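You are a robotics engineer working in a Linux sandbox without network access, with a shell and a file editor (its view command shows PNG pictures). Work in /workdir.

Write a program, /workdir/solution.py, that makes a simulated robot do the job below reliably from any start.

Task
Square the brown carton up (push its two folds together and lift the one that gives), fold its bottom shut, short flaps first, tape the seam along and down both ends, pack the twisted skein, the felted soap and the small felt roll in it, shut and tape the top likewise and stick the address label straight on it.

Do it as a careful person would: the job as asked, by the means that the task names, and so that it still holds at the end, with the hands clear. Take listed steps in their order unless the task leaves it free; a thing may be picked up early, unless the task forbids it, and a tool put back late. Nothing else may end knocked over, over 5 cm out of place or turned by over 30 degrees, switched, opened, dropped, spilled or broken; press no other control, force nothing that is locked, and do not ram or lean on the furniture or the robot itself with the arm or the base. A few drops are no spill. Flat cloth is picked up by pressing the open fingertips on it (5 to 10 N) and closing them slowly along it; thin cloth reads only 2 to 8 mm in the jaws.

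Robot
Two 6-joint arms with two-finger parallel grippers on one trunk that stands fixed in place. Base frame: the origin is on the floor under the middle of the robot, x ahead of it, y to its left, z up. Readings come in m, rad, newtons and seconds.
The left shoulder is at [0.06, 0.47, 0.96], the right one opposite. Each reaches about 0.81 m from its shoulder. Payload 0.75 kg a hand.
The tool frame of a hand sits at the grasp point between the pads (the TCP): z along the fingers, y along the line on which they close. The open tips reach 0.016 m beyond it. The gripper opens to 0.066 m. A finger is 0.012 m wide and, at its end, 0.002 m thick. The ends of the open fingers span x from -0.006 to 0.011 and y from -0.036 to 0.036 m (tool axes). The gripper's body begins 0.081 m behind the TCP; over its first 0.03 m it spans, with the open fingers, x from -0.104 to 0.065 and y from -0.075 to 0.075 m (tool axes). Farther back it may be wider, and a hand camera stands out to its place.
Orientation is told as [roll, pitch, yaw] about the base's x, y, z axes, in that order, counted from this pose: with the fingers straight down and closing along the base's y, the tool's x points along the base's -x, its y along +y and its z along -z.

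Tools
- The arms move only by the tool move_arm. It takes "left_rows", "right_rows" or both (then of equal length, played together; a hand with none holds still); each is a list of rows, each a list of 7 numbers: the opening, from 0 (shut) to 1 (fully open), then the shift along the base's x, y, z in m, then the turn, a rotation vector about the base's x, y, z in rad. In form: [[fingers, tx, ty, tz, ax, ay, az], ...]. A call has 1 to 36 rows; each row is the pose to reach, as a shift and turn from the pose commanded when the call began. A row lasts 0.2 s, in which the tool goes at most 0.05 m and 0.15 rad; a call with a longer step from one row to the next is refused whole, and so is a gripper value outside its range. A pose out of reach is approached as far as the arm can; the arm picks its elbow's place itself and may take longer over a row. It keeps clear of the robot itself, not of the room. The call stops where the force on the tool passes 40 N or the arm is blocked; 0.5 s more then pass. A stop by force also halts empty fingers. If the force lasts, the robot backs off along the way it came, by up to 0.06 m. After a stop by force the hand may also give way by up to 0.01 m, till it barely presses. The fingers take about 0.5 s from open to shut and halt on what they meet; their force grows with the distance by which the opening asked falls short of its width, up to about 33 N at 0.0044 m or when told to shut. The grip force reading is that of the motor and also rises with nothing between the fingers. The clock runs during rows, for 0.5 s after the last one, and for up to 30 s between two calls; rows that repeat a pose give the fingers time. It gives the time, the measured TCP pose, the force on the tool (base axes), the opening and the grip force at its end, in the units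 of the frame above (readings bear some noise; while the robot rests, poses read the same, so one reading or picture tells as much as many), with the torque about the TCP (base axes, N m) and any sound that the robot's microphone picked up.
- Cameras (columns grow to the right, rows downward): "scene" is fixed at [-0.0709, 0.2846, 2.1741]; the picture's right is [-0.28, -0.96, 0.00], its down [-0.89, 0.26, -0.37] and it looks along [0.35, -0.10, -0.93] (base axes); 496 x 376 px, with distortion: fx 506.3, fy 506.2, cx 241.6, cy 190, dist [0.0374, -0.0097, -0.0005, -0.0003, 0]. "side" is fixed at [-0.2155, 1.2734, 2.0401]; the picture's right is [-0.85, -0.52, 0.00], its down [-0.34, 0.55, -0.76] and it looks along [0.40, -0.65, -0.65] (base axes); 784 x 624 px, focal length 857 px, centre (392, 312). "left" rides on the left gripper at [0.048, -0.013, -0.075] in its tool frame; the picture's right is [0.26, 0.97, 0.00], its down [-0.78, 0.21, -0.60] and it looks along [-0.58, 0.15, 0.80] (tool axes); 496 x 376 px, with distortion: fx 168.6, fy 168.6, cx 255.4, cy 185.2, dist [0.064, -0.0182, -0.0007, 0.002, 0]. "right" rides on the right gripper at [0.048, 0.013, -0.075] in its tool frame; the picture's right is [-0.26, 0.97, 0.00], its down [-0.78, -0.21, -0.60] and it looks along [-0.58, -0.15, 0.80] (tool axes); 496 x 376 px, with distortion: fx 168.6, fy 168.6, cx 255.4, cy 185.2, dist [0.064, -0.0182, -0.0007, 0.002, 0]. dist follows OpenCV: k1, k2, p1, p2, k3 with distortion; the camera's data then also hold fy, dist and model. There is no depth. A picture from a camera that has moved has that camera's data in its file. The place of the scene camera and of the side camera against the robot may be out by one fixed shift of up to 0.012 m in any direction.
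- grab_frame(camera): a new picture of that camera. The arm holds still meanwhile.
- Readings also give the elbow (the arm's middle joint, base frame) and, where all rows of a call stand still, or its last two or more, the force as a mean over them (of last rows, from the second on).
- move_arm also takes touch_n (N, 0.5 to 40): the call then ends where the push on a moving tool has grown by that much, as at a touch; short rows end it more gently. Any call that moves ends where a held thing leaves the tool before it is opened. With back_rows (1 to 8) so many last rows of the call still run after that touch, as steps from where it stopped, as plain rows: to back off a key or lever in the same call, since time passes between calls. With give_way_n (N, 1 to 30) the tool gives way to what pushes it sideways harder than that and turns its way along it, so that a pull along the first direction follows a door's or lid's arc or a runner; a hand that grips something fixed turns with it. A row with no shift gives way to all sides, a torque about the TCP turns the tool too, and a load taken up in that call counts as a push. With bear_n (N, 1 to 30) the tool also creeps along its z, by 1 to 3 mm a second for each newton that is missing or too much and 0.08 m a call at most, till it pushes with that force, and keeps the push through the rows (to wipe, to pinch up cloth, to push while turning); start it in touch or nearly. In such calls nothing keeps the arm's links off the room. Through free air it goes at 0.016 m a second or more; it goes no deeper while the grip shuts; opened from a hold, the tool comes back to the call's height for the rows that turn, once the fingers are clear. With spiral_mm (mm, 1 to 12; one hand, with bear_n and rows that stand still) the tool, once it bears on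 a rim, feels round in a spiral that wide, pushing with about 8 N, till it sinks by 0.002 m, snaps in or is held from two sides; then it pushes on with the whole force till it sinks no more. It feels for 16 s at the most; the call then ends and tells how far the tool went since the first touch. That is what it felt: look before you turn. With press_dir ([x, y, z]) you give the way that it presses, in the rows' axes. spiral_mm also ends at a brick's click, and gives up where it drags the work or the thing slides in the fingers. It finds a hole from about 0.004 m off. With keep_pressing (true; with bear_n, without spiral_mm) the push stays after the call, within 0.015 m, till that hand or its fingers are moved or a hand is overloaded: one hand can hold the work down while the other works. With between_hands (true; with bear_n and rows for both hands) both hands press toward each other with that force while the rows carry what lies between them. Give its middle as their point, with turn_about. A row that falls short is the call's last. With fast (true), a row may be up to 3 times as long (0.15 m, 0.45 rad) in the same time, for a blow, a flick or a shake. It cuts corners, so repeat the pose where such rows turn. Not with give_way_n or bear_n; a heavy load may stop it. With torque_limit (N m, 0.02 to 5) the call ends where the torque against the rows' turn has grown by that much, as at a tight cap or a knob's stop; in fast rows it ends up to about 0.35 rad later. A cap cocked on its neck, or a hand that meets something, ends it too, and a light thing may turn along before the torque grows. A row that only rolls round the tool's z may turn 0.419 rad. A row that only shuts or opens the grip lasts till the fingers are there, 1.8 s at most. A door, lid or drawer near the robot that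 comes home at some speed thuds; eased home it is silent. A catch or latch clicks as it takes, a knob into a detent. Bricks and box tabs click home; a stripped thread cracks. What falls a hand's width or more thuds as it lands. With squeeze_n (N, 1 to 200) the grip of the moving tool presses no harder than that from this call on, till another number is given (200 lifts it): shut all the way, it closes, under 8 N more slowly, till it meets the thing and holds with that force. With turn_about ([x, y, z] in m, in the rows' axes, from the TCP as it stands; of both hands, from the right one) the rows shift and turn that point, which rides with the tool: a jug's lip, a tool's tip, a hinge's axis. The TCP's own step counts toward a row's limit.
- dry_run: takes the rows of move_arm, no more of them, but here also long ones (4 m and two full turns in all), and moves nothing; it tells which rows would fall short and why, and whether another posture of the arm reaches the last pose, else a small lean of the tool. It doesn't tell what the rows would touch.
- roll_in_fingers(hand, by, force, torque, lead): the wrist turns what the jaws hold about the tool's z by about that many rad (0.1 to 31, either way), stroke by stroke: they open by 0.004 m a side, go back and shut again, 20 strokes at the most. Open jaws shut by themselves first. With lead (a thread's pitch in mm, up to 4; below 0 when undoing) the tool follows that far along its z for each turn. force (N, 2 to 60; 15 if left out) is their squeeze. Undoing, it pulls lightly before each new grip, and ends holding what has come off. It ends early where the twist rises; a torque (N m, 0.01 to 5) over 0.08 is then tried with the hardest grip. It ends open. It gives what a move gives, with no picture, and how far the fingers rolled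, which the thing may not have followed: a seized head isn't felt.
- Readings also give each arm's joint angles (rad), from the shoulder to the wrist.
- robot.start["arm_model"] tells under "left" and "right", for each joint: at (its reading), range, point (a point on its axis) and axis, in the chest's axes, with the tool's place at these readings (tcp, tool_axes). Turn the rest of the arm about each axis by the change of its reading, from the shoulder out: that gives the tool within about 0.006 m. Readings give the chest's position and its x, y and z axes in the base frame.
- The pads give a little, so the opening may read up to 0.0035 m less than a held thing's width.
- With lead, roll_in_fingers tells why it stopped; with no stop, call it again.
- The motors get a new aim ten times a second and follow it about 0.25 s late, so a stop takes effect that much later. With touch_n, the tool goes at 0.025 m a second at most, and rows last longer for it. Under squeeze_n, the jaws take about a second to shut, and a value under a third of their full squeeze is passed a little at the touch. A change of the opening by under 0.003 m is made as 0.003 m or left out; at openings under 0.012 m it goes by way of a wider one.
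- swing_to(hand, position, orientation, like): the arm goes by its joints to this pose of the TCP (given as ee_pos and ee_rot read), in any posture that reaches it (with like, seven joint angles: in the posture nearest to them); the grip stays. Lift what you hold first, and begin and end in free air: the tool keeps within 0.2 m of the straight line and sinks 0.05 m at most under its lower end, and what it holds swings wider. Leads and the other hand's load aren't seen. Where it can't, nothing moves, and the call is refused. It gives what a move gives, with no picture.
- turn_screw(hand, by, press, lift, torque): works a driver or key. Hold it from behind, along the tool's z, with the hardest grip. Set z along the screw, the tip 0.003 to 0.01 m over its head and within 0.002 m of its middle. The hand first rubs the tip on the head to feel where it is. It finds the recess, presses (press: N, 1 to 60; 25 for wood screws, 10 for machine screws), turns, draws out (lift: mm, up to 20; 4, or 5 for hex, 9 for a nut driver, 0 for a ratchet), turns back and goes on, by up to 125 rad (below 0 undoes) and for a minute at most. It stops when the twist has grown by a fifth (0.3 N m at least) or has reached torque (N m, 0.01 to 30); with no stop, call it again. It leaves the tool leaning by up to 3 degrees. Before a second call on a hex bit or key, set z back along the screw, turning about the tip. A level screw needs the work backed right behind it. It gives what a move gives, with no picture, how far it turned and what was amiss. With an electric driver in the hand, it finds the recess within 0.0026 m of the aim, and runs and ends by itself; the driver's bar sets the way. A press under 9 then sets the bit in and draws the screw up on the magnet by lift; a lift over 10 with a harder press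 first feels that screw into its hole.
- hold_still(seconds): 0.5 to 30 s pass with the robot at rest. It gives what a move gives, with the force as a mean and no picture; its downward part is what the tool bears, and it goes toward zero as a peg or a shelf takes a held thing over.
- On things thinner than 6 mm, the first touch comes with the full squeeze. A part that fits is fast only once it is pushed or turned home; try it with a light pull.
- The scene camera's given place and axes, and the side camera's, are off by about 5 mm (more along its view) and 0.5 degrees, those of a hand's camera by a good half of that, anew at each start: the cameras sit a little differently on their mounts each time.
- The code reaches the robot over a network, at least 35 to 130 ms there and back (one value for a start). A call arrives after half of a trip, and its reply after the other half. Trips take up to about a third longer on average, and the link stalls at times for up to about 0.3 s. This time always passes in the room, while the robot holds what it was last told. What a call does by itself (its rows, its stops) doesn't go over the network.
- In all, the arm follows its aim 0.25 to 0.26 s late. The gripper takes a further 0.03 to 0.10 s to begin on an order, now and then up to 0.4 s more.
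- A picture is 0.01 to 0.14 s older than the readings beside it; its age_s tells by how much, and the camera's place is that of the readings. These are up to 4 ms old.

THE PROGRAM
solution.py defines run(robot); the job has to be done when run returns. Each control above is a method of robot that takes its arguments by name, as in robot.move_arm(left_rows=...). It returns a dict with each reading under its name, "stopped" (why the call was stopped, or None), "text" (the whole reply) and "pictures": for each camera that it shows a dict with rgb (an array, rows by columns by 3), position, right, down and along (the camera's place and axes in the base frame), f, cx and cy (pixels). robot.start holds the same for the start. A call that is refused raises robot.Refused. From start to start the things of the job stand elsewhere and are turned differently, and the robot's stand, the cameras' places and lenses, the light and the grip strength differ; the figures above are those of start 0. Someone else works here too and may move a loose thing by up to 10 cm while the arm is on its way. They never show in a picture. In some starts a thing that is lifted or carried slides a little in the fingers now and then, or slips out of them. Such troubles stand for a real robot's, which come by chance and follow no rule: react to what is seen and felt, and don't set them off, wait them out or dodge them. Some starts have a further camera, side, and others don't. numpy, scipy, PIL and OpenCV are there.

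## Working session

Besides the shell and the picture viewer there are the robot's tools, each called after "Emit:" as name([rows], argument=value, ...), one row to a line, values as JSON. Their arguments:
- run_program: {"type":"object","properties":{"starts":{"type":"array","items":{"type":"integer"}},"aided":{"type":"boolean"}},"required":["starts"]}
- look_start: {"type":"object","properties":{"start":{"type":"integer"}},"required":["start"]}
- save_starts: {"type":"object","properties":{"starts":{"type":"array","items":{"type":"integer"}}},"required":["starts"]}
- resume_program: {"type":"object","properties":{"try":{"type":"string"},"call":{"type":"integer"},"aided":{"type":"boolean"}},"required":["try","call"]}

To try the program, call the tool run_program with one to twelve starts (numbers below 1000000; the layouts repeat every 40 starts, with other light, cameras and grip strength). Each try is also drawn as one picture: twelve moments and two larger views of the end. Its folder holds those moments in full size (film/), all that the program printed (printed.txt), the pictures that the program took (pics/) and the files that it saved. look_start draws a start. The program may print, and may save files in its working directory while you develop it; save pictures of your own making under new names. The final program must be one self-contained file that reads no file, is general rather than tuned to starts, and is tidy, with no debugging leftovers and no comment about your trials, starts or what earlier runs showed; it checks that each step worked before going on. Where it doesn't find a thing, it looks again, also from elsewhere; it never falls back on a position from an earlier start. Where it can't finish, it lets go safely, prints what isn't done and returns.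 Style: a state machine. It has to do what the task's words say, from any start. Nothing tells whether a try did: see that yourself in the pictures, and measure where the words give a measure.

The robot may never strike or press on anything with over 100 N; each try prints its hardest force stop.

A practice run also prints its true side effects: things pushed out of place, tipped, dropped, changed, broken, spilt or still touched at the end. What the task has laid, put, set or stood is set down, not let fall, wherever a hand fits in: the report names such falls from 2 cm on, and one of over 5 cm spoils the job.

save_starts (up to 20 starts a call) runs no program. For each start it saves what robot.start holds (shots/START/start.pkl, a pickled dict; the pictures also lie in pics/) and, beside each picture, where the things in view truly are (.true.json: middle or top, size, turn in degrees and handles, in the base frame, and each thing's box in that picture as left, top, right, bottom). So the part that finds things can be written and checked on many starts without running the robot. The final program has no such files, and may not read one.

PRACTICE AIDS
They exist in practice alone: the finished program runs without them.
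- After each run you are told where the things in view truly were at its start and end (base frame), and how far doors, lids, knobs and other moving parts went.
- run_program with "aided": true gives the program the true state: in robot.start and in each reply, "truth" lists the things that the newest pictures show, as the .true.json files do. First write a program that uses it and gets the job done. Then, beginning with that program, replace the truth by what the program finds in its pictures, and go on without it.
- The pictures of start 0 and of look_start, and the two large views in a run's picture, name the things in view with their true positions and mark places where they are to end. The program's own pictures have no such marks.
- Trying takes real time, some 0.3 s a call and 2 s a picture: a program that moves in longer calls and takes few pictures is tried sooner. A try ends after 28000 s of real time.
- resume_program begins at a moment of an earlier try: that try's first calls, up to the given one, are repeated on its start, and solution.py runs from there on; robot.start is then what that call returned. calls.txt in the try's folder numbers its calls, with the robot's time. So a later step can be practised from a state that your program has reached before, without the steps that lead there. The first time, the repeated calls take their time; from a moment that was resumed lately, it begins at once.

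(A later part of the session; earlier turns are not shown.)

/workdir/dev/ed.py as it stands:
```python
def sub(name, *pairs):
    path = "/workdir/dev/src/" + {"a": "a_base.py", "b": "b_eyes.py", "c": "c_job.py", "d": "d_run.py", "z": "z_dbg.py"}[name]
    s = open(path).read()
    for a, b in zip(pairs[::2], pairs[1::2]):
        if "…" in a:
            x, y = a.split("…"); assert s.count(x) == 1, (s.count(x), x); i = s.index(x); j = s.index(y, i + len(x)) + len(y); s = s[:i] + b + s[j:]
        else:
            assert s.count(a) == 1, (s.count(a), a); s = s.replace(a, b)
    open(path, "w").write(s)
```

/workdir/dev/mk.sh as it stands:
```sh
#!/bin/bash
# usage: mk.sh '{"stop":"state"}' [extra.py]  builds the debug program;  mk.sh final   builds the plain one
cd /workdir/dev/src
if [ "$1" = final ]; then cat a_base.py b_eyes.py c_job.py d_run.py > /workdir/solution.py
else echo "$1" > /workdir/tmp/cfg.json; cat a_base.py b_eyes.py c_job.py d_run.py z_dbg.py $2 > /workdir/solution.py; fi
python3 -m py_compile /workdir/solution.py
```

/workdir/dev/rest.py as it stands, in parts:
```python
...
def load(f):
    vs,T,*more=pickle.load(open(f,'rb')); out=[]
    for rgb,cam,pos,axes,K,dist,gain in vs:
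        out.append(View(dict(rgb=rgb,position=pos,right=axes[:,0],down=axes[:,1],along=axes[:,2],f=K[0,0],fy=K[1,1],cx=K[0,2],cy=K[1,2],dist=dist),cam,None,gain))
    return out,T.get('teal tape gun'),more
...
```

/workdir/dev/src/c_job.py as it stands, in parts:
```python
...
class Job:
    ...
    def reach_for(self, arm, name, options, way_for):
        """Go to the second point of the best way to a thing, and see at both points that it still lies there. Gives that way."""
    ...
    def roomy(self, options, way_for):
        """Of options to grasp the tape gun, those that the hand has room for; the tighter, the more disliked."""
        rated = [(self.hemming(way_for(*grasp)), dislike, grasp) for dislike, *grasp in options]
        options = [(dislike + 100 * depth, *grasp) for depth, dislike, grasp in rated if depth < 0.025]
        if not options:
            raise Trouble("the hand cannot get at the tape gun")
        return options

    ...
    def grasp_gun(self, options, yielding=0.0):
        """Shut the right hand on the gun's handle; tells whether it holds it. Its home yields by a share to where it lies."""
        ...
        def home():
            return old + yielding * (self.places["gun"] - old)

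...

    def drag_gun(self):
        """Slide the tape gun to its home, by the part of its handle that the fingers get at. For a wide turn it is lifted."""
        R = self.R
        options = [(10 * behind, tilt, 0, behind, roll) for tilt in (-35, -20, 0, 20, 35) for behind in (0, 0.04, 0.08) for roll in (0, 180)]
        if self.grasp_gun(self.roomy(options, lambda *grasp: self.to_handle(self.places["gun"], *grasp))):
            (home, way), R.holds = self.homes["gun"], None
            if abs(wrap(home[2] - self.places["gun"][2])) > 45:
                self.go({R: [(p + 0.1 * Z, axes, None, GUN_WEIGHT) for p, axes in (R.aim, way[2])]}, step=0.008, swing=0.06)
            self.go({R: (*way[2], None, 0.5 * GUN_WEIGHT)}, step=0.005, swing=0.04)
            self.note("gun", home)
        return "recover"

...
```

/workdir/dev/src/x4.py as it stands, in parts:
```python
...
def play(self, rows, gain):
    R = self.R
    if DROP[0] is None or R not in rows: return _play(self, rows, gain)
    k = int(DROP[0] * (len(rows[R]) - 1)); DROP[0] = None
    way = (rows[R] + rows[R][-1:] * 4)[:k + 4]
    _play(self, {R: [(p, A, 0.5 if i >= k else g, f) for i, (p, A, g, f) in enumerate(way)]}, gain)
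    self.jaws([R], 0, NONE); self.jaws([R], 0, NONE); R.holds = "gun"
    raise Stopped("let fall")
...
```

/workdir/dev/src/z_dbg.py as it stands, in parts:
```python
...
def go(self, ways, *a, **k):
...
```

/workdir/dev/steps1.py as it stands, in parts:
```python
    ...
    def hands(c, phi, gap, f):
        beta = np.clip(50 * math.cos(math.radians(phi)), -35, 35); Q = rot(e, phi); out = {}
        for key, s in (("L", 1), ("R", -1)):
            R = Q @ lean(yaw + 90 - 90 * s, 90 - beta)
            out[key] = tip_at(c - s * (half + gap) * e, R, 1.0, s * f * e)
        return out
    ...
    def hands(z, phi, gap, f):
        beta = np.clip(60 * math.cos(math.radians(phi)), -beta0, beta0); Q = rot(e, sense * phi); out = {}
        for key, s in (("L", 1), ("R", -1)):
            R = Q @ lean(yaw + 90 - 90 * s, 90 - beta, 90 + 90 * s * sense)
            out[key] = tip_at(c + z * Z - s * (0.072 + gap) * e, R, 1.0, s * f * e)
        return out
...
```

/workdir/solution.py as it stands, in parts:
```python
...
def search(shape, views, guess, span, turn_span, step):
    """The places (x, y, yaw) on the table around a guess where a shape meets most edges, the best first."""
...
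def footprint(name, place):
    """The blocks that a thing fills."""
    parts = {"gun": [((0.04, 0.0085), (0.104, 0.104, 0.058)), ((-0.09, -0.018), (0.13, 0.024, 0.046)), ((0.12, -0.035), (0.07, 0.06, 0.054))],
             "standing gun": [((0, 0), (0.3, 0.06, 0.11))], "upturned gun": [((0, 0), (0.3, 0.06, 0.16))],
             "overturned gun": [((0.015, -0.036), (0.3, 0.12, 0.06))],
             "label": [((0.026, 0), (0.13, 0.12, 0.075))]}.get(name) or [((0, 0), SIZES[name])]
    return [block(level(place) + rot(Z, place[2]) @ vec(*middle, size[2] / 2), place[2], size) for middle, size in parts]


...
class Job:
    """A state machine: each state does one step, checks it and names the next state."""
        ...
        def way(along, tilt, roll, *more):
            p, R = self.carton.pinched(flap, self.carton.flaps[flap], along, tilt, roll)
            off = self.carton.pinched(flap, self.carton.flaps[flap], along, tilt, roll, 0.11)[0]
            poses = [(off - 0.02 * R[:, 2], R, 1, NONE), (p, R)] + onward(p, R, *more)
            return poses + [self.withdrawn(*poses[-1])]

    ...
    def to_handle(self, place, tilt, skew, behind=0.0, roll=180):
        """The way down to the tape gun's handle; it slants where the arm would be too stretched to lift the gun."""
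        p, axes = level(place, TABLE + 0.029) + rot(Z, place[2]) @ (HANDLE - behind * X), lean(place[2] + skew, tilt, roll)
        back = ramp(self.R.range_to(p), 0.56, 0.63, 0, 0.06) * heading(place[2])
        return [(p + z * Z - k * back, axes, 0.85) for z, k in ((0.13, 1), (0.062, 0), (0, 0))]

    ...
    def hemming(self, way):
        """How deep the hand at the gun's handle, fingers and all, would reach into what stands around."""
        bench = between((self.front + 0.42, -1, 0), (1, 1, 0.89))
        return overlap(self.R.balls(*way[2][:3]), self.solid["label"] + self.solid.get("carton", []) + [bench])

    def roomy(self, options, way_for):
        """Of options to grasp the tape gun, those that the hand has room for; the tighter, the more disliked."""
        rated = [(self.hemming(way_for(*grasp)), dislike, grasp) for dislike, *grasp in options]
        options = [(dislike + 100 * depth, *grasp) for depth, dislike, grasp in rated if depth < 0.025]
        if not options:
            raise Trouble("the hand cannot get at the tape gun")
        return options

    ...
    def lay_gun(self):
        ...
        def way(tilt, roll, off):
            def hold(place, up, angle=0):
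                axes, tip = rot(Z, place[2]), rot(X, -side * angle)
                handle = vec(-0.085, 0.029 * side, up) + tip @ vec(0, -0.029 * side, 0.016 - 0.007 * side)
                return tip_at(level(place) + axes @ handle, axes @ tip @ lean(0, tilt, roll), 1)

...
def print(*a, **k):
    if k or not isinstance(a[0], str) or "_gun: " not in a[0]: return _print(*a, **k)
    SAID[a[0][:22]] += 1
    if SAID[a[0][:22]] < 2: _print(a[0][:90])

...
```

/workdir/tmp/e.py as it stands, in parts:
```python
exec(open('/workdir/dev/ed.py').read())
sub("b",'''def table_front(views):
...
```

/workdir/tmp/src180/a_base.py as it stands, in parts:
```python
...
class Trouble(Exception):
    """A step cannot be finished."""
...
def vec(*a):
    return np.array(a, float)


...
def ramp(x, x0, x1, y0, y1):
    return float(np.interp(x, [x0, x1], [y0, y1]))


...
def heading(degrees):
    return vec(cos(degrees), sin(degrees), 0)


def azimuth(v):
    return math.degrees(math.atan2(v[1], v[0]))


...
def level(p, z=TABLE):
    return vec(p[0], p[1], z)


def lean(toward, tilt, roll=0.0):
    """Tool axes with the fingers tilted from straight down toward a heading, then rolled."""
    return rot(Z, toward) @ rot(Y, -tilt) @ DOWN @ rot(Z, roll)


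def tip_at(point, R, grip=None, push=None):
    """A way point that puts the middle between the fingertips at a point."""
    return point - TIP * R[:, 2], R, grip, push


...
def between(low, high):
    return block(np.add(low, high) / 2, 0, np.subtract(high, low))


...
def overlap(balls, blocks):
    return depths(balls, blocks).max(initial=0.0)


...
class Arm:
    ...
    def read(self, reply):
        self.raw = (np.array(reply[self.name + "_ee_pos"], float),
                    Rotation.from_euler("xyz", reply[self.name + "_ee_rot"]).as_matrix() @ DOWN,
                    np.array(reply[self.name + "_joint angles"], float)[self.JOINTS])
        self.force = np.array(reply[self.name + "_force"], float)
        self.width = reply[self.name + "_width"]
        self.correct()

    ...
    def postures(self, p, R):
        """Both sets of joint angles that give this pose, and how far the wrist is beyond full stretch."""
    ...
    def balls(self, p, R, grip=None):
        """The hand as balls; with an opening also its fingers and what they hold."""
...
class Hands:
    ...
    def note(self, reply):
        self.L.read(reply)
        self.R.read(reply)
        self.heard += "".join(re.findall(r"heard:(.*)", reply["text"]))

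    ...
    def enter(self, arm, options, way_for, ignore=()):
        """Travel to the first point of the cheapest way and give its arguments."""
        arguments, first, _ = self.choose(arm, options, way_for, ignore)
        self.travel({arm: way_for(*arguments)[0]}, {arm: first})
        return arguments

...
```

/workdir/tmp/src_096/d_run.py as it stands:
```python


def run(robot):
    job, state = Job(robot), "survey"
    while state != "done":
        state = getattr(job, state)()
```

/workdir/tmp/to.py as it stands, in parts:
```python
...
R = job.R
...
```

```bash
cd /workdir && python3 - <<'EOF'
exec(open('/workdir/dev/ed.py').read())
sub("c", '''        """Of options to grasp the tape gun, those that the hand has room for; the tighter, the more disliked."""
        rated = [(self.hemming(way_for(*grasp)), dislike, grasp) for dislike, *grasp in options]
        options = [(dislike + 100 * depth, *grasp) for depth, dislike, grasp in rated if depth < 0.025]
''', '''        """Of options to grasp the tape gun, those that the hand has room and reach for; the tighter, the more disliked."""
        ways = [(dislike, grasp, way_for(*grasp)) for dislike, *grasp in options]
        options = [(dislike + 100 * self.hemming(way), *grasp) for dislike, grasp, way in ways
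                   if self.hemming(way) < 0.025 and self.R.postures(*way[2][:2])[1] < 0.005]
''')
sub("c", '''             "standing gun": [((0, 0), (0.3, 0.06, 0.11))], "upturned gun": [((0, 0), (0.3, 0.06, 0.16))],
             "overturned gun": [((0.015, -0.036), (0.3, 0.12, 0.06))],
''', '''             "standing gun": [((0.07, 0), (0.16, 0.06, 0.1)), ((-0.08, 0), (0.14, 0.036, 0.04))],
             "upturned gun": [((0.07, 0), (0.15, 0.06, 0.12)), ((-0.08, 0), (0.14, 0.036, 0.05))],
             "overturned gun": [((0.085, -0.036), (0.16, 0.12, 0.06)), ((-0.075, -0.018), (0.13, 0.024, 0.046))],
''')
sub("c", '''    """The blocks that a thing fills."""''', '''    """The blocks that a thing fills, the bulkiest first."""''')
sub("c", '''        """How deep the hand at the gun's handle, fingers and all, would reach into what stands around."""
        bench = between((self.front + 0.42, -1, 0), (1, 1, 0.89))
        return overlap(self.R.balls(*way[2][:3]), self.solid["label"] + self.solid.get("carton", []) + [bench])
''', '''        """How deep the hand at the gun's handle would reach into what stands around, or with its body into the gun's roll."""
        around = self.solid["label"] + self.solid.get("carton", []) + [between((self.front + 0.42, -1, 0), (1, 1, 0.89))]
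        return max(overlap(self.R.balls(*way[2][:3]), around), overlap(self.R.balls(*way[2][:2]), self.solid["gun"][:1]))
''')
sub("c", '''                handle = vec(-0.085, 0.029 * side, up)''', '''                handle = vec(ramp(tilt, -30, 0, -0.13, -0.085), 0.029 * side, up)''')
EOF
sed -n 292,301p dev/src/a_base.py; grep -n "^HANDLE\|^HUB\|^ROLLER\|HANDLE," dev/src/*.py | head -3; dev/mk.sh final; python3 - <<'EOF'
import pickle, glob, numpy as np, types
import sys; sys.path.insert(0,'/workdir')
import solution as S
st = pickle.load(open(sorted(glob.glob('/workdir/shots/*/start.pkl'))[0],'rb'))
rob = types.SimpleNamespace(start=st, Refused=Exception)
J = S.Job(rob); J.front=0.3; J.solid["label"]=[]
J.note("gun", S.vec(0.5,-0.25,5))
for roll in (180,0):
    print(roll, [[round(J.hemming(J.to_handle(J.places["gun"], t, 0, b, roll)),3) for b in (0,0.04,0.08)] for t in (-35,-20,0,20,35)])
EOF
```

```text
        self.aim_q = self.ik(*self.aim)[0]

    def balls(self, p, R, grip=None):
        """The hand as balls; with an opening also its fingers and what they hold."""
        local = self.BODY
        if grip is not None:
            fingers = [[0.002, k * (grip * JAWS / 2 + y), z, r] for k in (1, -1)
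                       for y, z, r in ((0.002, 0.01, 0.007), (0.006, -0.012, 0.013), (0.012, -0.04, 0.022))]
            local = np.vstack([local, fingers, self.load])
        return np.column_stack([p + local[:, :3] @ R.T, local[:, 3]])
dev/src/b_eyes.py:444:HANDLE, ROLLER, HUB = vec(-0.05, -0.018, 0), vec(0.1415, -0.0505, 0), vec(0.04, 0.0085, 0)
180 [[np.float64(0.004), np.float64(0.004), np.float64(0.0)], [np.float64(0.0), np.float64(0.0), np.float64(0.0)], [np.float64(0.0), np.float64(0.0), np.float64(0.0)], [np.float64(0.0), np.float64(0.0), np.float64(0.0)], [np.float64(0.0), np.float64(0.0), np.float64(0.0)]]
0 [[np.float64(0.02), np.float64(0.02), np.float64(0.02)], [np.float64(0.0), np.float64(0.0), np.float64(0.0)], [np.float64(0.0), np.float64(0.0), np.float64(0.0)], [np.float64(0.0), np.float64(0.0), np.float64(0.0)], [np.float64(0.0), np.float64(0.0), np.float64(0.0)]]
```

```bash
cd /workdir && python3 - <<'EOF'
exec(open('/workdir/dev/ed.py').read())
sub("c", '''        options = [(dislike + 100 * self.hemming(way), *grasp) for dislike, grasp, way in ways
                   if self.hemming(way) < 0.025 and self.R.postures(*way[2][:2])[1] < 0.005]
        if not options:
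            raise Trouble("the hand cannot get at the tape gun")
        return options
''', '''        return [(dislike + 100 * self.hemming(way), *grasp) for dislike, grasp, way in ways
                if self.hemming(way) < 0.015 and self.R.postures(*way[2][:2])[1] < 0]
''')
sub("c", '''             "standing gun": [((0.07, 0), (0.16, 0.06, 0.1)), ((-0.08, 0), (0.14, 0.036, 0.04))],
             "upturned gun": [((0.07, 0), (0.15, 0.06, 0.12)), ((-0.08, 0), (0.14, 0.036, 0.05))],
             "overturned gun": [((0.085, -0.036), (0.16, 0.12, 0.06)), ((-0.075, -0.018), (0.13, 0.024, 0.046))],
''', '''             "standing gun": [((0.04, 0), (0.104, 0.06, 0.108)), ((0, 0), (0.3, 0.06, 0.05))],
             "upturned gun": [((0.04, 0), (0.104, 0.06, 0.104)), ((0.12, 0), (0.06, 0.06, 0.16)), ((-0.08, 0), (0.14, 0.036, 0.05))],
             "overturned gun": [((0.055, -0.04), (0.104, 0.104, 0.058)), ((0.015, -0.01), (0.3, 0.05, 0.056))],
''')
sub("c", '''        R = self.R
        options = [(10 * behind, tilt, 0, behind, roll) for tilt in (-35, -20, 0, 20, 35) for behind in (0, 0.04, 0.08) for roll in (0, 180)]
        if self.grasp_gun(self.roomy(options, lambda *grasp: self.to_handle(self.places["gun"], *grasp))):
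''', '''        options = [(10 * behind, tilt, 0, behind, roll) for tilt in (-35, -20, 0, 20, 35) for behind in (0, 0.04, 0.08) for roll in (0, 180)]
        R, options = self.R, self.roomy(options, lambda *grasp: self.to_handle(self.places["gun"], *grasp))
        if not options:
            return "draw_gun"
        if self.grasp_gun(options):
''')
sub("c", '''        R = self.R
        way = self.reach_for(R, "gun", self.roomy(options, way_for), way_for)
''', '''        R, options = self.R, self.roomy(options, way_for)
        if not options:
            return "draw_gun"
        way = self.reach_for(R, "gun", options, way_for)
''')
sub("c", '''    def drag_gun(self):
''', '''    def draw_gun(self):
        """A tape gun whose handle the hand cannot get at is drawn toward its home by the fingertips, pressed on its roll."""
        R, (middle, _, half), home = self.R, self.solid["gun"][0], self.homes["gun"][0]
        top = middle + (half[2] - 0.004) * Z
        end = level(home, top[2]) - 0.03 * heading(home[2])

        def way(tilt, roll):
            return [tip_at(p + up * Z, lean(azimuth(top - R.shoulder), tilt, roll), 0, push * Z)
                    for p, up, push in ((top, 0.1, 0), (top, 0.015, 0), (top, 0, -12), (end, 0, -12), (end, 0.03, 0))]

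        chosen = self.hands.enter(R, [(0.01 * tilt, tilt, roll) for tilt in (20, 35, 50) for roll in (0, 180)], way, ["gun"])
        self.go({R: way(*chosen)}, step=0.007)
        self.note("gun", self.places["gun"] + end - top)
        return "recover"

    def drag_gun(self):
''')
EOF
dev/mk.sh '{"max":80,"lines":1,"drops":4,"stages":[0,1,1],"hide":["recover","inspect","take_gun","right_gun","seek_gun"]}' x4.py
```

```text
(no output)
```

Emit:
run_program(starts=[3,5,17,26], aided=true)

```text
start 3: the program ran to its end; ended at 549 s after 246 calls; force stops 0; side effects: none; picture: runs/192_start3/film.png
truly, at the start (base frame, m): brown carton middle [0.375, 0.128, 0.742], turned -95.0 degrees; twisted skein middle [0.245, 0.292, 0.758], turned 50.0 degrees; brown carton inside top [0.33, 0.131, 0.813], turned -95.0 degrees; felted soap middle [0.353, 0.356, 0.756], turned 91.0 degrees; small felt roll middle [0.455, 0.315, 0.759], turned 129.0 degrees; address label middle [0.299, -0.443, 0.815], turned -115.0 degrees; brown carton back wall middle [0.364, -0.012, 0.751], turned to 178.0 degrees (shut 90.0, open 0.0); brown carton back bottom flap middle [0.277, -0.005, 0.751], turned to 0.0 degrees (shut 90.0, open 0.0); brown carton back top flap middle [0.45, -0.019, 0.751], turned to 0.0 degrees (shut 90.0, open 0.0); leaflet middle [0.584, 0.32, 0.887], turned -90.0 degrees; brown carton front bottom flap middle [0.289, 0.135, 0.742], turned to 0.0 degrees (shut 90.0, open 0.0); brown carton left wall middle [0.378, 0.163, 0.748], turned to 2.0 degrees (shut 90.0, open 0.0); brown carton front top flap middle [0.461, 0.121, 0.742], turned to 0.0 degrees (shut 90.0, open 0.0); brown carton left bottom flap middle [0.295, 0.169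, 0.748], turned to 0.0 degrees (shut 90.0, open 0.0); brown carton left top flap middle [0.46, 0.156, 0.748], turned to 0.0 degrees (shut 90.0, open 0.0); teal tape gun middle [0.451, -0.232, 0.769], turned 23.0 degrees
truly, at the end (base frame, m): brown carton middle [0.333, 0.215, 0.773], turned -105.0 degrees; twisted skein middle [0.237, 0.299, 0.762], turned 50.0 degrees; brown carton inside top [0.291, 0.217, 0.846], turned -105.0 degrees; felted soap middle [0.353, 0.356, 0.756], turned 91.0 degrees; small felt roll middle [0.455, 0.315, 0.759], turned 129.0 degrees; address label middle [0.299, -0.443, 0.815], turned -115.0 degrees; teal tape gun middle [0.453, -0.227, 0.769], turned 23.0 degrees; label feeder middle [0.322, -0.453, 0.777], turned -115.0 degrees; brown carton left bottom flap middle [0.262, 0.269, 0.788], turned to -1.0 degrees (shut 90.0, open 0.0); brown carton front bottom flap middle [0.249, 0.237, 0.778], turned to 1.5 degrees (shut 90.0, open 0.0); brown carton left wall middle [0.342, 0.248, 0.784], turned to 2.0 degrees (shut 90.0, open 0.0); brown carton right top flap middle [0.369, 0.027, 0.749], turned to 1.2 degrees (shut 90.0, open 0.0); brown carton back bottom flap middle [0.214, 0.101, 0.768], turned to 0.0 degrees (shut 90.0, open 0.0); brown carton back top flap middle [0.382, 0.059, 0.759], turned to -0.8 degrees (shut 90.0, open 0.0); brown carton right wall middle [0.289, 0.047, 0.753], turned to 2.0 degrees (shut 90.0, open 0.0); brown carton left top flap middle [0.422, 0.228, 0.78], turned to -0.4 degrees (shut 90.0, open 0.0)
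truly, parts that move: brown carton back wall turns from 90 (shut) to 0 (open) degrees: 178 at the start, 178 to 178 on the way, 178 at the end; brown carton back bottom flap turns from 90 (shut) to 0 (open) degrees: 0 at the start, 0 to 0.1 on the way, 0 at the end; brown carton back top flap turns from 90 (shut) to 0 (open) degrees: 0 at the start, -0.8 to 0.6 on the way, -0.8 at the end; brown carton front bottom flap turns from 90 (shut) to 0 (open) degrees: 0 at the start, 0 to 1.5 on the way, 1.5 at the end; brown carton left wall turns from 90 (shut) to 0 (open) degrees: 2 at the start, 2 to 2 on the way, 2 at the end; brown carton front top flap turns from 90 (shut) to 0 (open) degrees: 0 at the start, 0 to 0.9 on the way, 0.9 at the end; brown carton left bottom flap turns from 90 (shut) to 0 (open) degrees: 0 at the start, -1 to 0.2 on the way, -1 at the end; brown carton left top flap turns from 90 (shut) to 0 (open) degrees: 0 at the start, -1.2 to 0 on the way, -0.4 at the end
home [ 0.44 -0.23 22.68] 0.16
 s1 [0.549, -0.217, 0.769] 126 t0
   end [0.451, -0.232, 0.769] 22 t0 gun
 s1 [0.46, -0.281, 0.767] 178 t176
   end [0.452, -0.229, 0.769] 23 t0 gun
 s1 [0.547, -0.093, 0.769] 122 t0
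   end [0.452, -0.229, 0.769] 22 t0 gun
 s1 [0.552, -0.244, 0.767] 169 t175
   end [0.453, -0.227, 0.769] 23 t0 gun
survey@0 make_room@32 drag_gun@52 draw_gun@52 drag_gun@58 drag_gun@92 turn_gun@108 drag_gun@127 drag_gun@156 draw_gun@156 drag_gun@162 drag_gun@194 draw_gun@194 drag_gun@200 turn_gun@215 drag_gun@234 -> done

start 5: the program ran to its end; ended at 324 s after 183 calls; force stops 0; side effects: none; picture: runs/192_start5/film.png
truly, at the start (base frame, m): brown carton middle [0.422, 0.247, 0.742], turned -72.0 degrees; twisted skein middle [0.352, 0.605, 0.758], turned 81.0 degrees; brown carton inside top [0.379, 0.233, 0.813], turned -72.0 degrees; felted soap middle [0.432, 0.432, 0.756], turned -76.0 degrees; small felt roll middle [0.483, 0.611, 0.759], turned 141.0 degrees; address label middle [0.499, -0.306, 0.815], turned -103.0 degrees; brown carton back bottom flap middle [0.383, 0.087, 0.751], turned to 0.0 degrees (shut 90.0, open 0.0); brown carton front bottom flap middle [0.34, 0.221, 0.742], turned to 0.0 degrees (shut 90.0, open 0.0); brown carton back wall middle [0.465, 0.114, 0.751], turned to 178.0 degrees (shut 90.0, open 0.0); brown carton left bottom flap middle [0.333, 0.255, 0.748], turned to 0.0 degrees (shut 90.0, open 0.0); brown carton left wall middle [0.411, 0.281, 0.748], turned to 2.0 degrees (shut 90.0, open 0.0); brown carton back top flap middle [0.547, 0.141, 0.751], turned to 0.0 degrees (shut 90.0, open 0.0); teal tape gun middle [0.539, -0.127, 0.769], turned 11.0 degrees; brown carton front top flap middle [0.504, 0.274, 0.742], turned to 0.0 degrees (shut 90.0, open 0.0); brown carton left top flap middle [0.489, 0.306, 0.748], turned to 0.0 degrees (shut 90.0, open 0.0); leaflet middle [0.638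, 0.352, 0.887], turned -85.0 degrees
truly, at the end (base frame, m): brown carton middle [0.419, 0.248, 0.742], turned -71.0 degrees; twisted skein middle [0.352, 0.605, 0.758], turned 81.0 degrees; brown carton inside top [0.377, 0.233, 0.814], turned -71.0 degrees; felted soap middle [0.432, 0.432, 0.756], turned -76.0 degrees; small felt roll middle [0.483, 0.611, 0.759], turned 141.0 degrees; address label middle [0.497, -0.31, 0.82], turned -101.0 degrees; teal tape gun middle [0.472, -0.1, 0.769], turned -111.0 degrees; label feeder middle [0.523, -0.314, 0.777], turned -101.0 degrees; brown carton right bottom flap middle [0.399, 0.055, 0.744], turned to 0.0 degrees (shut 90.0, open 0.0); brown carton right wall middle [0.477, 0.082, 0.744], turned to 2.0 degrees (shut 90.0, open 0.0); brown carton back bottom flap middle [0.384, 0.087, 0.75], turned to 0.0 degrees (shut 90.0, open 0.0); brown carton back wall middle [0.465, 0.116, 0.75], turned to 178.0 degrees (shut 90.0, open 0.0); brown carton right top flap middle [0.555, 0.11, 0.744], turned to 0.0 degrees (shut 90.0, open 0.0); brown carton left bottom flap middle [0.33, 0.254, 0.748], turned to 0.1 degrees (shut 90.0, open 0.0); brown carton back top flap middle [0.547, 0.144, 0.75], turned to 0.0 degrees (shut 90.0, open 0.0); brown carton front bottom flap middle [0.338, 0.219, 0.742], turned to 0.0 degrees (shut 90.0, open 0.0)
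truly, parts that move: brown carton back bottom flap turns from 90 (shut) to 0 (open) degrees: 0 at the start, 0 to 0 on the way, 0 at the end; brown carton front bottom flap turns from 90 (shut) to 0 (open) degrees: 0 at the start, 0 to 0 on the way, 0 at the end; brown carton back wall turns from 90 (shut) to 0 (open) degrees: 178 at the start, 178 to 178 on the way, 178 at the end; brown carton left bottom flap turns from 90 (shut) to 0 (open) degrees: 0 at the start, 0 to 0.1 on the way, 0.1 at the end; brown carton left wall turns from 90 (shut) to 0 (open) degrees: 2 at the start, 2 to 2 on the way, 2 at the end; brown carton back top flap turns from 90 (shut) to 0 (open) degrees: 0 at the start, 0 to 0 on the way, 0 at the end; brown carton front top flap turns from 90 (shut) to 0 (open) degrees: 0 at the start, 0 to 0.1 on the way, 0.1 at the end; brown carton left top flap turns from 90 (shut) to 0 (open) degrees: 0 at the start, 0 to 0 on the way, 0 at the end
home [ 0.53 -0.13 10.36] 0.28
 s1   STOP 42 in row 35 (right hand): the held thing left the tool; the commanded pose is now th
[0.547, -0.167, 0.767] -168 t175
  choose right [-20.0, 0.0, 0.0, 180.0] [ 0.5  1.   0.6 -0.1  1.2  0.3] 5.43
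  REACH reach_for:1343 right short 0.046 to [ 0.639 -0.178  0.89 ] q [ 0.5   0.98  0.58 -0.11  1.25  0.33]
drag_gun: stopped in row 3 (right hand): the arm was blocked; the commanded pose is now th
   end [0.472, -0.1, 0.769] -111 t180 overturned gun
survey@0 make_room@32 drag_gun@50 drag_gun@75 drag_gun@100 drag_gun@124 drag_gun@137 drag_gun@151 drag_gun@164 draw_gun@164 drag_gun@170 -> done

start 17: the program ran to its end; ended at 463 s after 217 calls; force stops 0; side effects: none; picture: runs/192_start17/film.png
truly, at the start (base frame, m): brown carton middle [0.385, 0.048, 0.742], turned -78.0 degrees; twisted skein middle [0.339, 0.263, 0.758], turned -110.0 degrees; brown carton inside top [0.341, 0.039, 0.813], turned -78.0 degrees; felted soap middle [0.451, 0.317, 0.756], turned 96.0 degrees; small felt roll middle [0.52, 0.324, 0.759], turned -91.0 degrees; address label middle [0.587, -0.532, 0.815], turned -105.0 degrees; brown carton back bottom flap middle [0.329, -0.106, 0.751], turned to 0.0 degrees (shut 90.0, open 0.0); brown carton back wall middle [0.413, -0.088, 0.751], turned to 178.0 degrees (shut 90.0, open 0.0); brown carton front bottom flap middle [0.3, 0.031, 0.742], turned to 0.0 degrees (shut 90.0, open 0.0); brown carton back top flap middle [0.498, -0.071, 0.751], turned to 0.0 degrees (shut 90.0, open 0.0); brown carton left bottom flap middle [0.297, 0.066, 0.748], turned to 0.0 degrees (shut 90.0, open 0.0); brown carton left wall middle [0.378, 0.083, 0.748], turned to 2.0 degrees (shut 90.0, open 0.0); brown carton front top flap middle [0.469, 0.066, 0.742], turned to 0.0 degrees (shut 90.0, open 0.0); leaflet middle [0.662, 0.243, 0.887], turned -96.0 degrees; brown carton left top flap middle [0.458, 0.1, 0.748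], turned to 0.0 degrees (shut 90.0, open 0.0); teal tape gun middle [0.494, -0.35, 0.769], turned 14.0 degrees
truly, at the end (base frame, m): brown carton middle [-0.291, -0.485, 0.011], turned 16.0 degrees; twisted skein middle [0.339, 0.263, 0.758], turned -110.0 degrees; felted soap middle [0.451, 0.317, 0.756], turned 96.0 degrees; small felt roll middle [0.52, 0.324, 0.759], turned -91.0 degrees; address label middle [0.588, -0.532, 0.815], turned -105.0 degrees; teal tape gun middle [0.5, -0.35, 0.769], turned 13.0 degrees; label feeder middle [0.613, -0.539, 0.777], turned -105.0 degrees
truly, parts that move: brown carton back bottom flap turns from 90 (shut) to 0 (open) degrees: 0 at the start, -0.1 to 0.2 on the way, -0 at the end; brown carton back wall turns from 90 (shut) to 0 (open) degrees: 178 at the start, 178 to 178 on the way, 178 at the end; brown carton front bottom flap turns from 90 (shut) to 0 (open) degrees: 0 at the start, 0 to 0.5 on the way, 0 at the end; brown carton back top flap turns from 90 (shut) to 0 (open) degrees: 0 at the start, -0.3 to 0.9 on the way, 0.1 at the end; brown carton left bottom flap turns from 90 (shut) to 0 (open) degrees: 0 at the start, -1.2 to 0 on the way, -1.2 at the end; brown carton left wall turns from 90 (shut) to 0 (open) degrees: 2 at the start, 2 to 2 on the way, 2 at the end; brown carton front top flap turns from 90 (shut) to 0 (open) degrees: 0 at the start, 0 to 0.5 on the way, 0.2 at the end; brown carton left top flap turns from 90 (shut) to 0 (open) degrees: 0 at the start, -0.3 to 0.4 on the way, 0.1 at the end
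home [ 0.5  -0.35 15.09] 0.29
 s1 [0.534, -0.144, 0.777] 157 t2
   end [0.501, -0.345, 0.769] 15 t0 gun
 s0 [0.562, -0.043, 0.773] 102 t6
   end [0.498, -0.346, 0.769] 15 t0 gun
 s1 None
   end [0.5, -0.346, 0.769] 14 t0 gun
 s1 [0.538, 0.039, 0.769] 153 t0
  choose right [0.0, 0.0, 0.04, 180.0] [0.6 1.  0.6 0.  1.6 1.1] 28.49
  REACH reach_for:1340 right short 0.161 to [ 0.51  -0.086  0.815] q [0.7  1.09 0.58 0.   1.48 1.14]
   end [0.5, -0.35, 0.769] 13 t0 gun
survey@0 make_room@31 drag_gun@50 drag_gun@83 draw_gun@83 drag_gun@93 drag_gun@124 draw_gun@124 drag_gun@140 drag_gun@173 drag_gun@196 draw_gun@196 drag_gun@203 -> done

start 26: the program ran to its end; ended at 302 s after 164 calls; force stops 1, the hardest at 40 N; side effects: order gun on the floor; picture: runs/192_start26/film.png
truly, at the start (base frame, m): brown carton middle [0.5, 0.197, 0.742], turned -87.0 degrees; twisted skein middle [0.528, 0.482, 0.758], turned 81.0 degrees; brown carton inside top [0.455, 0.195, 0.813], turned -87.0 degrees; felted soap middle [0.633, 0.456, 0.756], turned -113.0 degrees; small felt roll middle [0.55, 0.367, 0.759], turned 1.0 degrees; address label middle [0.498, -0.323, 0.815], turned -75.0 degrees; brown carton back bottom flap middle [0.42, 0.053, 0.751], turned to 0.0 degrees (shut 90.0, open 0.0); brown carton right bottom flap middle [0.426, 0.018, 0.744], turned to -0.0 degrees (shut 90.0, open 0.0); brown carton left bottom flap middle [0.416, 0.228, 0.748], turned to 0.0 degrees (shut 90.0, open 0.0); brown carton back wall middle [0.507, 0.058, 0.751], turned to 178.0 degrees (shut 90.0, open 0.0); brown carton right wall middle [0.508, 0.022, 0.744], turned to 2.0 degrees (shut 90.0, open 0.0); brown carton front bottom flap middle [0.413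, 0.193, 0.742], turned to 0.0 degrees (shut 90.0, open 0.0); brown carton left wall middle [0.498, 0.232, 0.748], turned to 2.0 degrees (shut 90.0, open 0.0); brown carton left top flap middle [0.58, 0.237, 0.748], turned to 0.0 degrees (shut 90.0, open 0.0); brown carton right top flap middle [0.591, 0.027, 0.744], turned to -0.0 degrees (shut 90.0, open 0.0); brown carton front top flap middle [0.586, 0.202, 0.742], turned to 0.0 degrees (shut 90.0, open 0.0)
truly, at the end (base frame, m): twisted skein middle [0.528, 0.482, 0.758], turned 81.0 degrees; brown carton inside top [0.471, 0.216, 0.813], turned -97.0 degrees; felted soap middle [0.633, 0.456, 0.756], turned -113.0 degrees; small felt roll middle [0.55, 0.367, 0.759], turned 1.0 degrees; address label middle [0.498, -0.323, 0.815], turned -75.0 degrees; label feeder middle [0.523, -0.317, 0.777], turned -75.0 degrees; brown carton left bottom flap middle [0.438, 0.256, 0.748], turned to 0.2 degrees (shut 90.0, open 0.0); brown carton front bottom flap middle [0.429, 0.221, 0.742], turned to 0.1 degrees (shut 90.0, open 0.0); brown carton right wall middle [0.492, 0.037, 0.744], turned to 2.0 degrees (shut 90.0, open 0.0)
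truly, parts that move: brown carton back bottom flap turns from 90 (shut) to 0 (open) degrees: 0 at the start, 0 to 0.2 on the way, 0.2 at the end; brown carton right bottom flap turns from 90 (shut) to 0 (open) degrees: -0 at the start, -0 to 0.1 on the way, 0.1 at the end; brown carton left bottom flap turns from 90 (shut) to 0 (open) degrees: 0 at the start, 0 to 0.2 on the way, 0.2 at the end; brown carton back wall turns from 90 (shut) to 0 (open) degrees: 178 at the start, 178 to 178 on the way, 178 at the end; brown carton right wall turns from 90 (shut) to 0 (open) degrees: 2 at the start, 2 to 2 on the way, 2 at the end; brown carton front bottom flap turns from 90 (shut) to 0 (open) degrees: 0 at the start, 0 to 0.1 on the way, 0.1 at the end; brown carton left wall turns from 90 (shut) to 0 (open) degrees: 2 at the start, 2 to 2 on the way, 2 at the end; brown carton left top flap turns from 90 (shut) to 0 (open) degrees: 0 at the start, 0 to 0.1 on the way, 0.1 at the end
home [ 0.64 -0.11  6.46] 0.38
  STOP 39 in row 8 (right hand): the force on the tool passed its limit at 40 N (the reading
 s1 None
  REACH let_go:1639 right short 0.028 to [ 0.396 -0.099  0.977] q [ 0.93  0.84  0.58 -0.27  2.04  2.41]
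   end None gun
survey@0 make_room@31 -> done
```

```bash
cd /workdir && grep -n "SEEK\|choose\|REACH\|STOP\|TROUBLE\|jaws" runs/192_start5/log.txt | sed -n 8,52p | cut -c1-150
```

```text
49:  choose right [-20.0, 0.0, 0.0, 180.0] [ 0.5  1.   0.6 -0.1  1.2  0.3] 5.43
58:  REACH reach_for:1343 right short 0.046 to [ 0.639 -0.178  0.89 ] q [ 0.5   0.98  0.58 -0.11  1.25  0.33]
59:  choose right [-20.0, 0.0, 0.0, 180.0] [ 0.5  1.   0.6 -0.1  1.2  0.3] 5.61
68:  REACH reach_for:1343 right short 0.044 to [ 0.64 -0.18  0.89] q [ 0.5   0.98  0.58 -0.11  1.25  0.32]
69:  choose right [-20.0, 0.0, 0.0, 180.0] [ 0.5  1.   0.6 -0.1  1.2  0.3] 5.45
77: [68 110s jaws:427] r [ 0.626 -0.172  0.759] e[1 0 5] r0 F[-4 -2  2] w0.0217
78:  STOP 70 in row 3 (right hand): the arm was blocked; the commanded pose is now the measured
79:  TROUBLE stopped in row 3 (right hand): the arm was blocked; the commanded pose is now the measured one
81:  REACH drag_gun:1930 right short 0.009 to [ 0.541 -0.134  0.878] q [ 0.49  0.83  0.93  0.37  1.27 -0.99]
84: [71 121s jaws:427] r [ 0.541 -0.127  0.861] e[ 1  1 -3] r2 F[8 5 0] w0.0661
92:  SEEK overturned gun [   0.527   -0.184 -137.636] ('overturned gun', [0.489, -0.175, 0.767], -138.0)
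94:  choose right [-20.0, 0.0, 0.0, 180.0] [ 0.6  0.8  0.9  0.1  1.1 -0.2] 2.15
103:  choose right [-20.0, 0.0, 0.0, 180.0] [ 0.6  0.8  0.9  0.1  1.1 -0.2] 2.12
112:  choose right [-20.0, 0.0, 0.0, 180.0] [ 0.6  0.8  0.9  0.1  1.1 -0.2] 2.12
120: [93 147s jaws:427] r [ 0.56  -0.132  0.757] e[1 0 3] r0 F[0 0 3] w0.0217
121:  STOP 94 in row 16 (right hand): the held thing left the tool; the commanded pose is now th
123:  REACH go:410 right short 0.008 to [ 0.482 -0.157  0.868] q [ 0.59  1.02  0.58  0.14  1.86 -2.72]
133:  SEEK overturned gun [   0.54    -0.186 -141.418] ('overturned gun', [0.506, -0.171, 0.769], -142.0)
135:  choose right [-20.0, 0.0, 0.0, 180.0] [ 0.6  0.9  0.7  0.   1.2 -0.1] 2.21
144:  REACH reach_for:1343 right short 0.009 to [ 0.605 -0.116  0.897] q [ 0.57  0.97  0.58  0.02  1.25 -0.07]
145:  choose right [-20.0, 0.0, 0.0, 180.0] [ 0.6  1.   0.6  0.   1.2 -0.1] 2.13
154:  REACH reach_for:1343 right short 0.006 to [ 0.605 -0.116  0.898] q [ 0.57  0.97  0.58  0.02  1.25 -0.07]
155:  choose right [-20.0, 0.0, 0.0, 180.0] [ 0.6  1.   0.6  0.   1.2 -0.1] 2.13
163: [118 199s jaws:427] r [ 0.578 -0.137  0.756] e[ 0 -1  2] r0 F[4 2 2] w0.0217
164:  STOP 119 in row 34 (right hand): the arm was blocked; the commanded pose is now the measure
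165:  TROUBLE stopped in row 34 (right hand): the arm was blocked; the commanded pose is now the measured one
169: [120 208s jaws:427] r [ 0.51  -0.106  0.854] e[ 0 -1 -3] r1 F[11  7  0] w0.0658
177:  SEEK overturned gun [   0.521   -0.152 -119.348] ('overturned gun', [0.481, -0.155, 0.767], -119.0)
179:  choose right [-20.0, 0.0, 0.0, 180.0] [ 0.6  0.9  0.8  0.1  1.2 -0.4] 2.14
188: [131 222s jaws:427] r [ 0.537 -0.093  0.759] e[ 1 -1  5] r1 F[0 0 6] w0.0217
189:  STOP 132 in row 30 (right hand): the arm was blocked; the commanded pose is now the measure
190:  TROUBLE stopped in row 30 (right hand): the arm was blocked; the commanded pose is now the measured one
194: [133 230s jaws:427] r [ 0.492 -0.083  0.859] e[ 1 -1 -2] r1 F[ 2  2 -1] w0.0661
202:  SEEK overturned gun [   0.508   -0.136 -113.844] ('overturned gun', [0.468, -0.143, 0.767], -113.0)
204:  choose right [-20.0, 0.0, 0.0, 180.0] [ 0.7  0.8  0.8  0.2  1.2 -0.5] 2.14
213: [144 245s jaws:427] r [ 0.52  -0.076  0.759] e[2 0 5] r1 F[-1 -1  3] w0.0217
214:  STOP 145 in row 29 (right hand): the arm was blocked; the commanded pose is now the measure
215:  TROUBLE stopped in row 29 (right hand): the arm was blocked; the commanded pose is now the measured one
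219: [146 253s jaws:427] r [ 0.482 -0.08   0.852] e[ 0 -1 -1] r1 F[ 5  3 -2] w0.0661
228:  SEEK overturned gun [   0.503   -0.121 -109.816] ('overturned gun', [0.46, -0.132, 0.767], -110.0)
230:  choose right [-20.0, 0.0, 0.0, 180.0] [ 0.7  0.9  0.8  0.2  1.2 -0.6] 3.44
239: [158 269s jaws:427] r [ 0.509 -0.058  0.757] e[1 1 3] r0 F[-4 -2  2] w0.022
240:  STOP 159 in row 28 (right hand): the arm was blocked; the commanded pose is now the measure
241:  TROUBLE stopped in row 28 (right hand): the arm was blocked; the commanded pose is now the measured one
245: [160 276s jaws:427] r [ 0.475 -0.07   0.854] e[-1 -1 -3] r1 F[9 7 0] w0.0658
```

```bash
cd /workdir && dev/mk.sh final && wc -l solution.py && python3 - <<'EOF'
import ast, re, collections
src = open('solution.py').read(); tree = ast.parse(src)
names = collections.Counter(re.findall(r"[A-Za-z_]\w*", src))
defs = [n.name for n in ast.walk(tree) if isinstance(n,(ast.FunctionDef, ast.ClassDef))]
print("unused defs:", [d for d in defs if names[d] < 2])
tops = [t.id for n in tree.body if isinstance(n, ast.Assign) for x in n.targets for t in ast.walk(x) if isinstance(t, ast.Name)]
print("unused consts:", [t for t in tops if names[t] < 2])
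print("longest line", max(map(len, src.splitlines())))
print([l.strip() for l in src.splitlines() if re.search(r"open\(|pickle|truth|print\(|TODO|debug", l)])
EOF
sed -n 1,32p solution.py; cat dev/src/d_run.py; cp solution.py tmp/final_193.py; mkdir -p tmp/src193; cp dev/src/*.py tmp/src193/
```

```text
2391 solution.py
unused defs: []
unused consts: []
longest line 167
['def footprint(name, place):', 'print(f"{state}: {trouble}")', 'print("Not done:", ", ".join(step for step, done in steps.items() if not done))', 'self.places[name], self.solid[name] = place, footprint(self.rests[name], place)', 'return overlap(sprawl(self.goal), footprint(name, place)) + max(0.0, self.packing_y + 0.21 - place[1])']
"""Squares, tapes, packs, shuts and labels a carton with two arms.

Lengths are in metres, forces in newtons and angles in degrees, except joint angles and rotation vectors (rad).
"""
import collections
import contextlib
import functools
import itertools
import math
import re

import cv2
import numpy as np
from scipy.optimize import least_squares
from scipy.spatial.transform import Rotation

X, Y, Z = np.eye(3)
NONE = np.zeros(3)
DOWN = np.diag([-1.0, 1.0, -1.0])
TIP, JAWS = 0.016, 0.066
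TABLE = 0.74
LONG, SHORT, HIGH, FLAP, BOARD = 0.21, 0.14, 0.101, 0.07, 0.0035


class Trouble(Exception):
    """A step cannot be finished."""


class Stopped(Trouble):
    """The robot ended a motion early."""




def run(robot):
    job, state = Job(robot), "survey"
    while state != "done":
        state = job.step(state)
```

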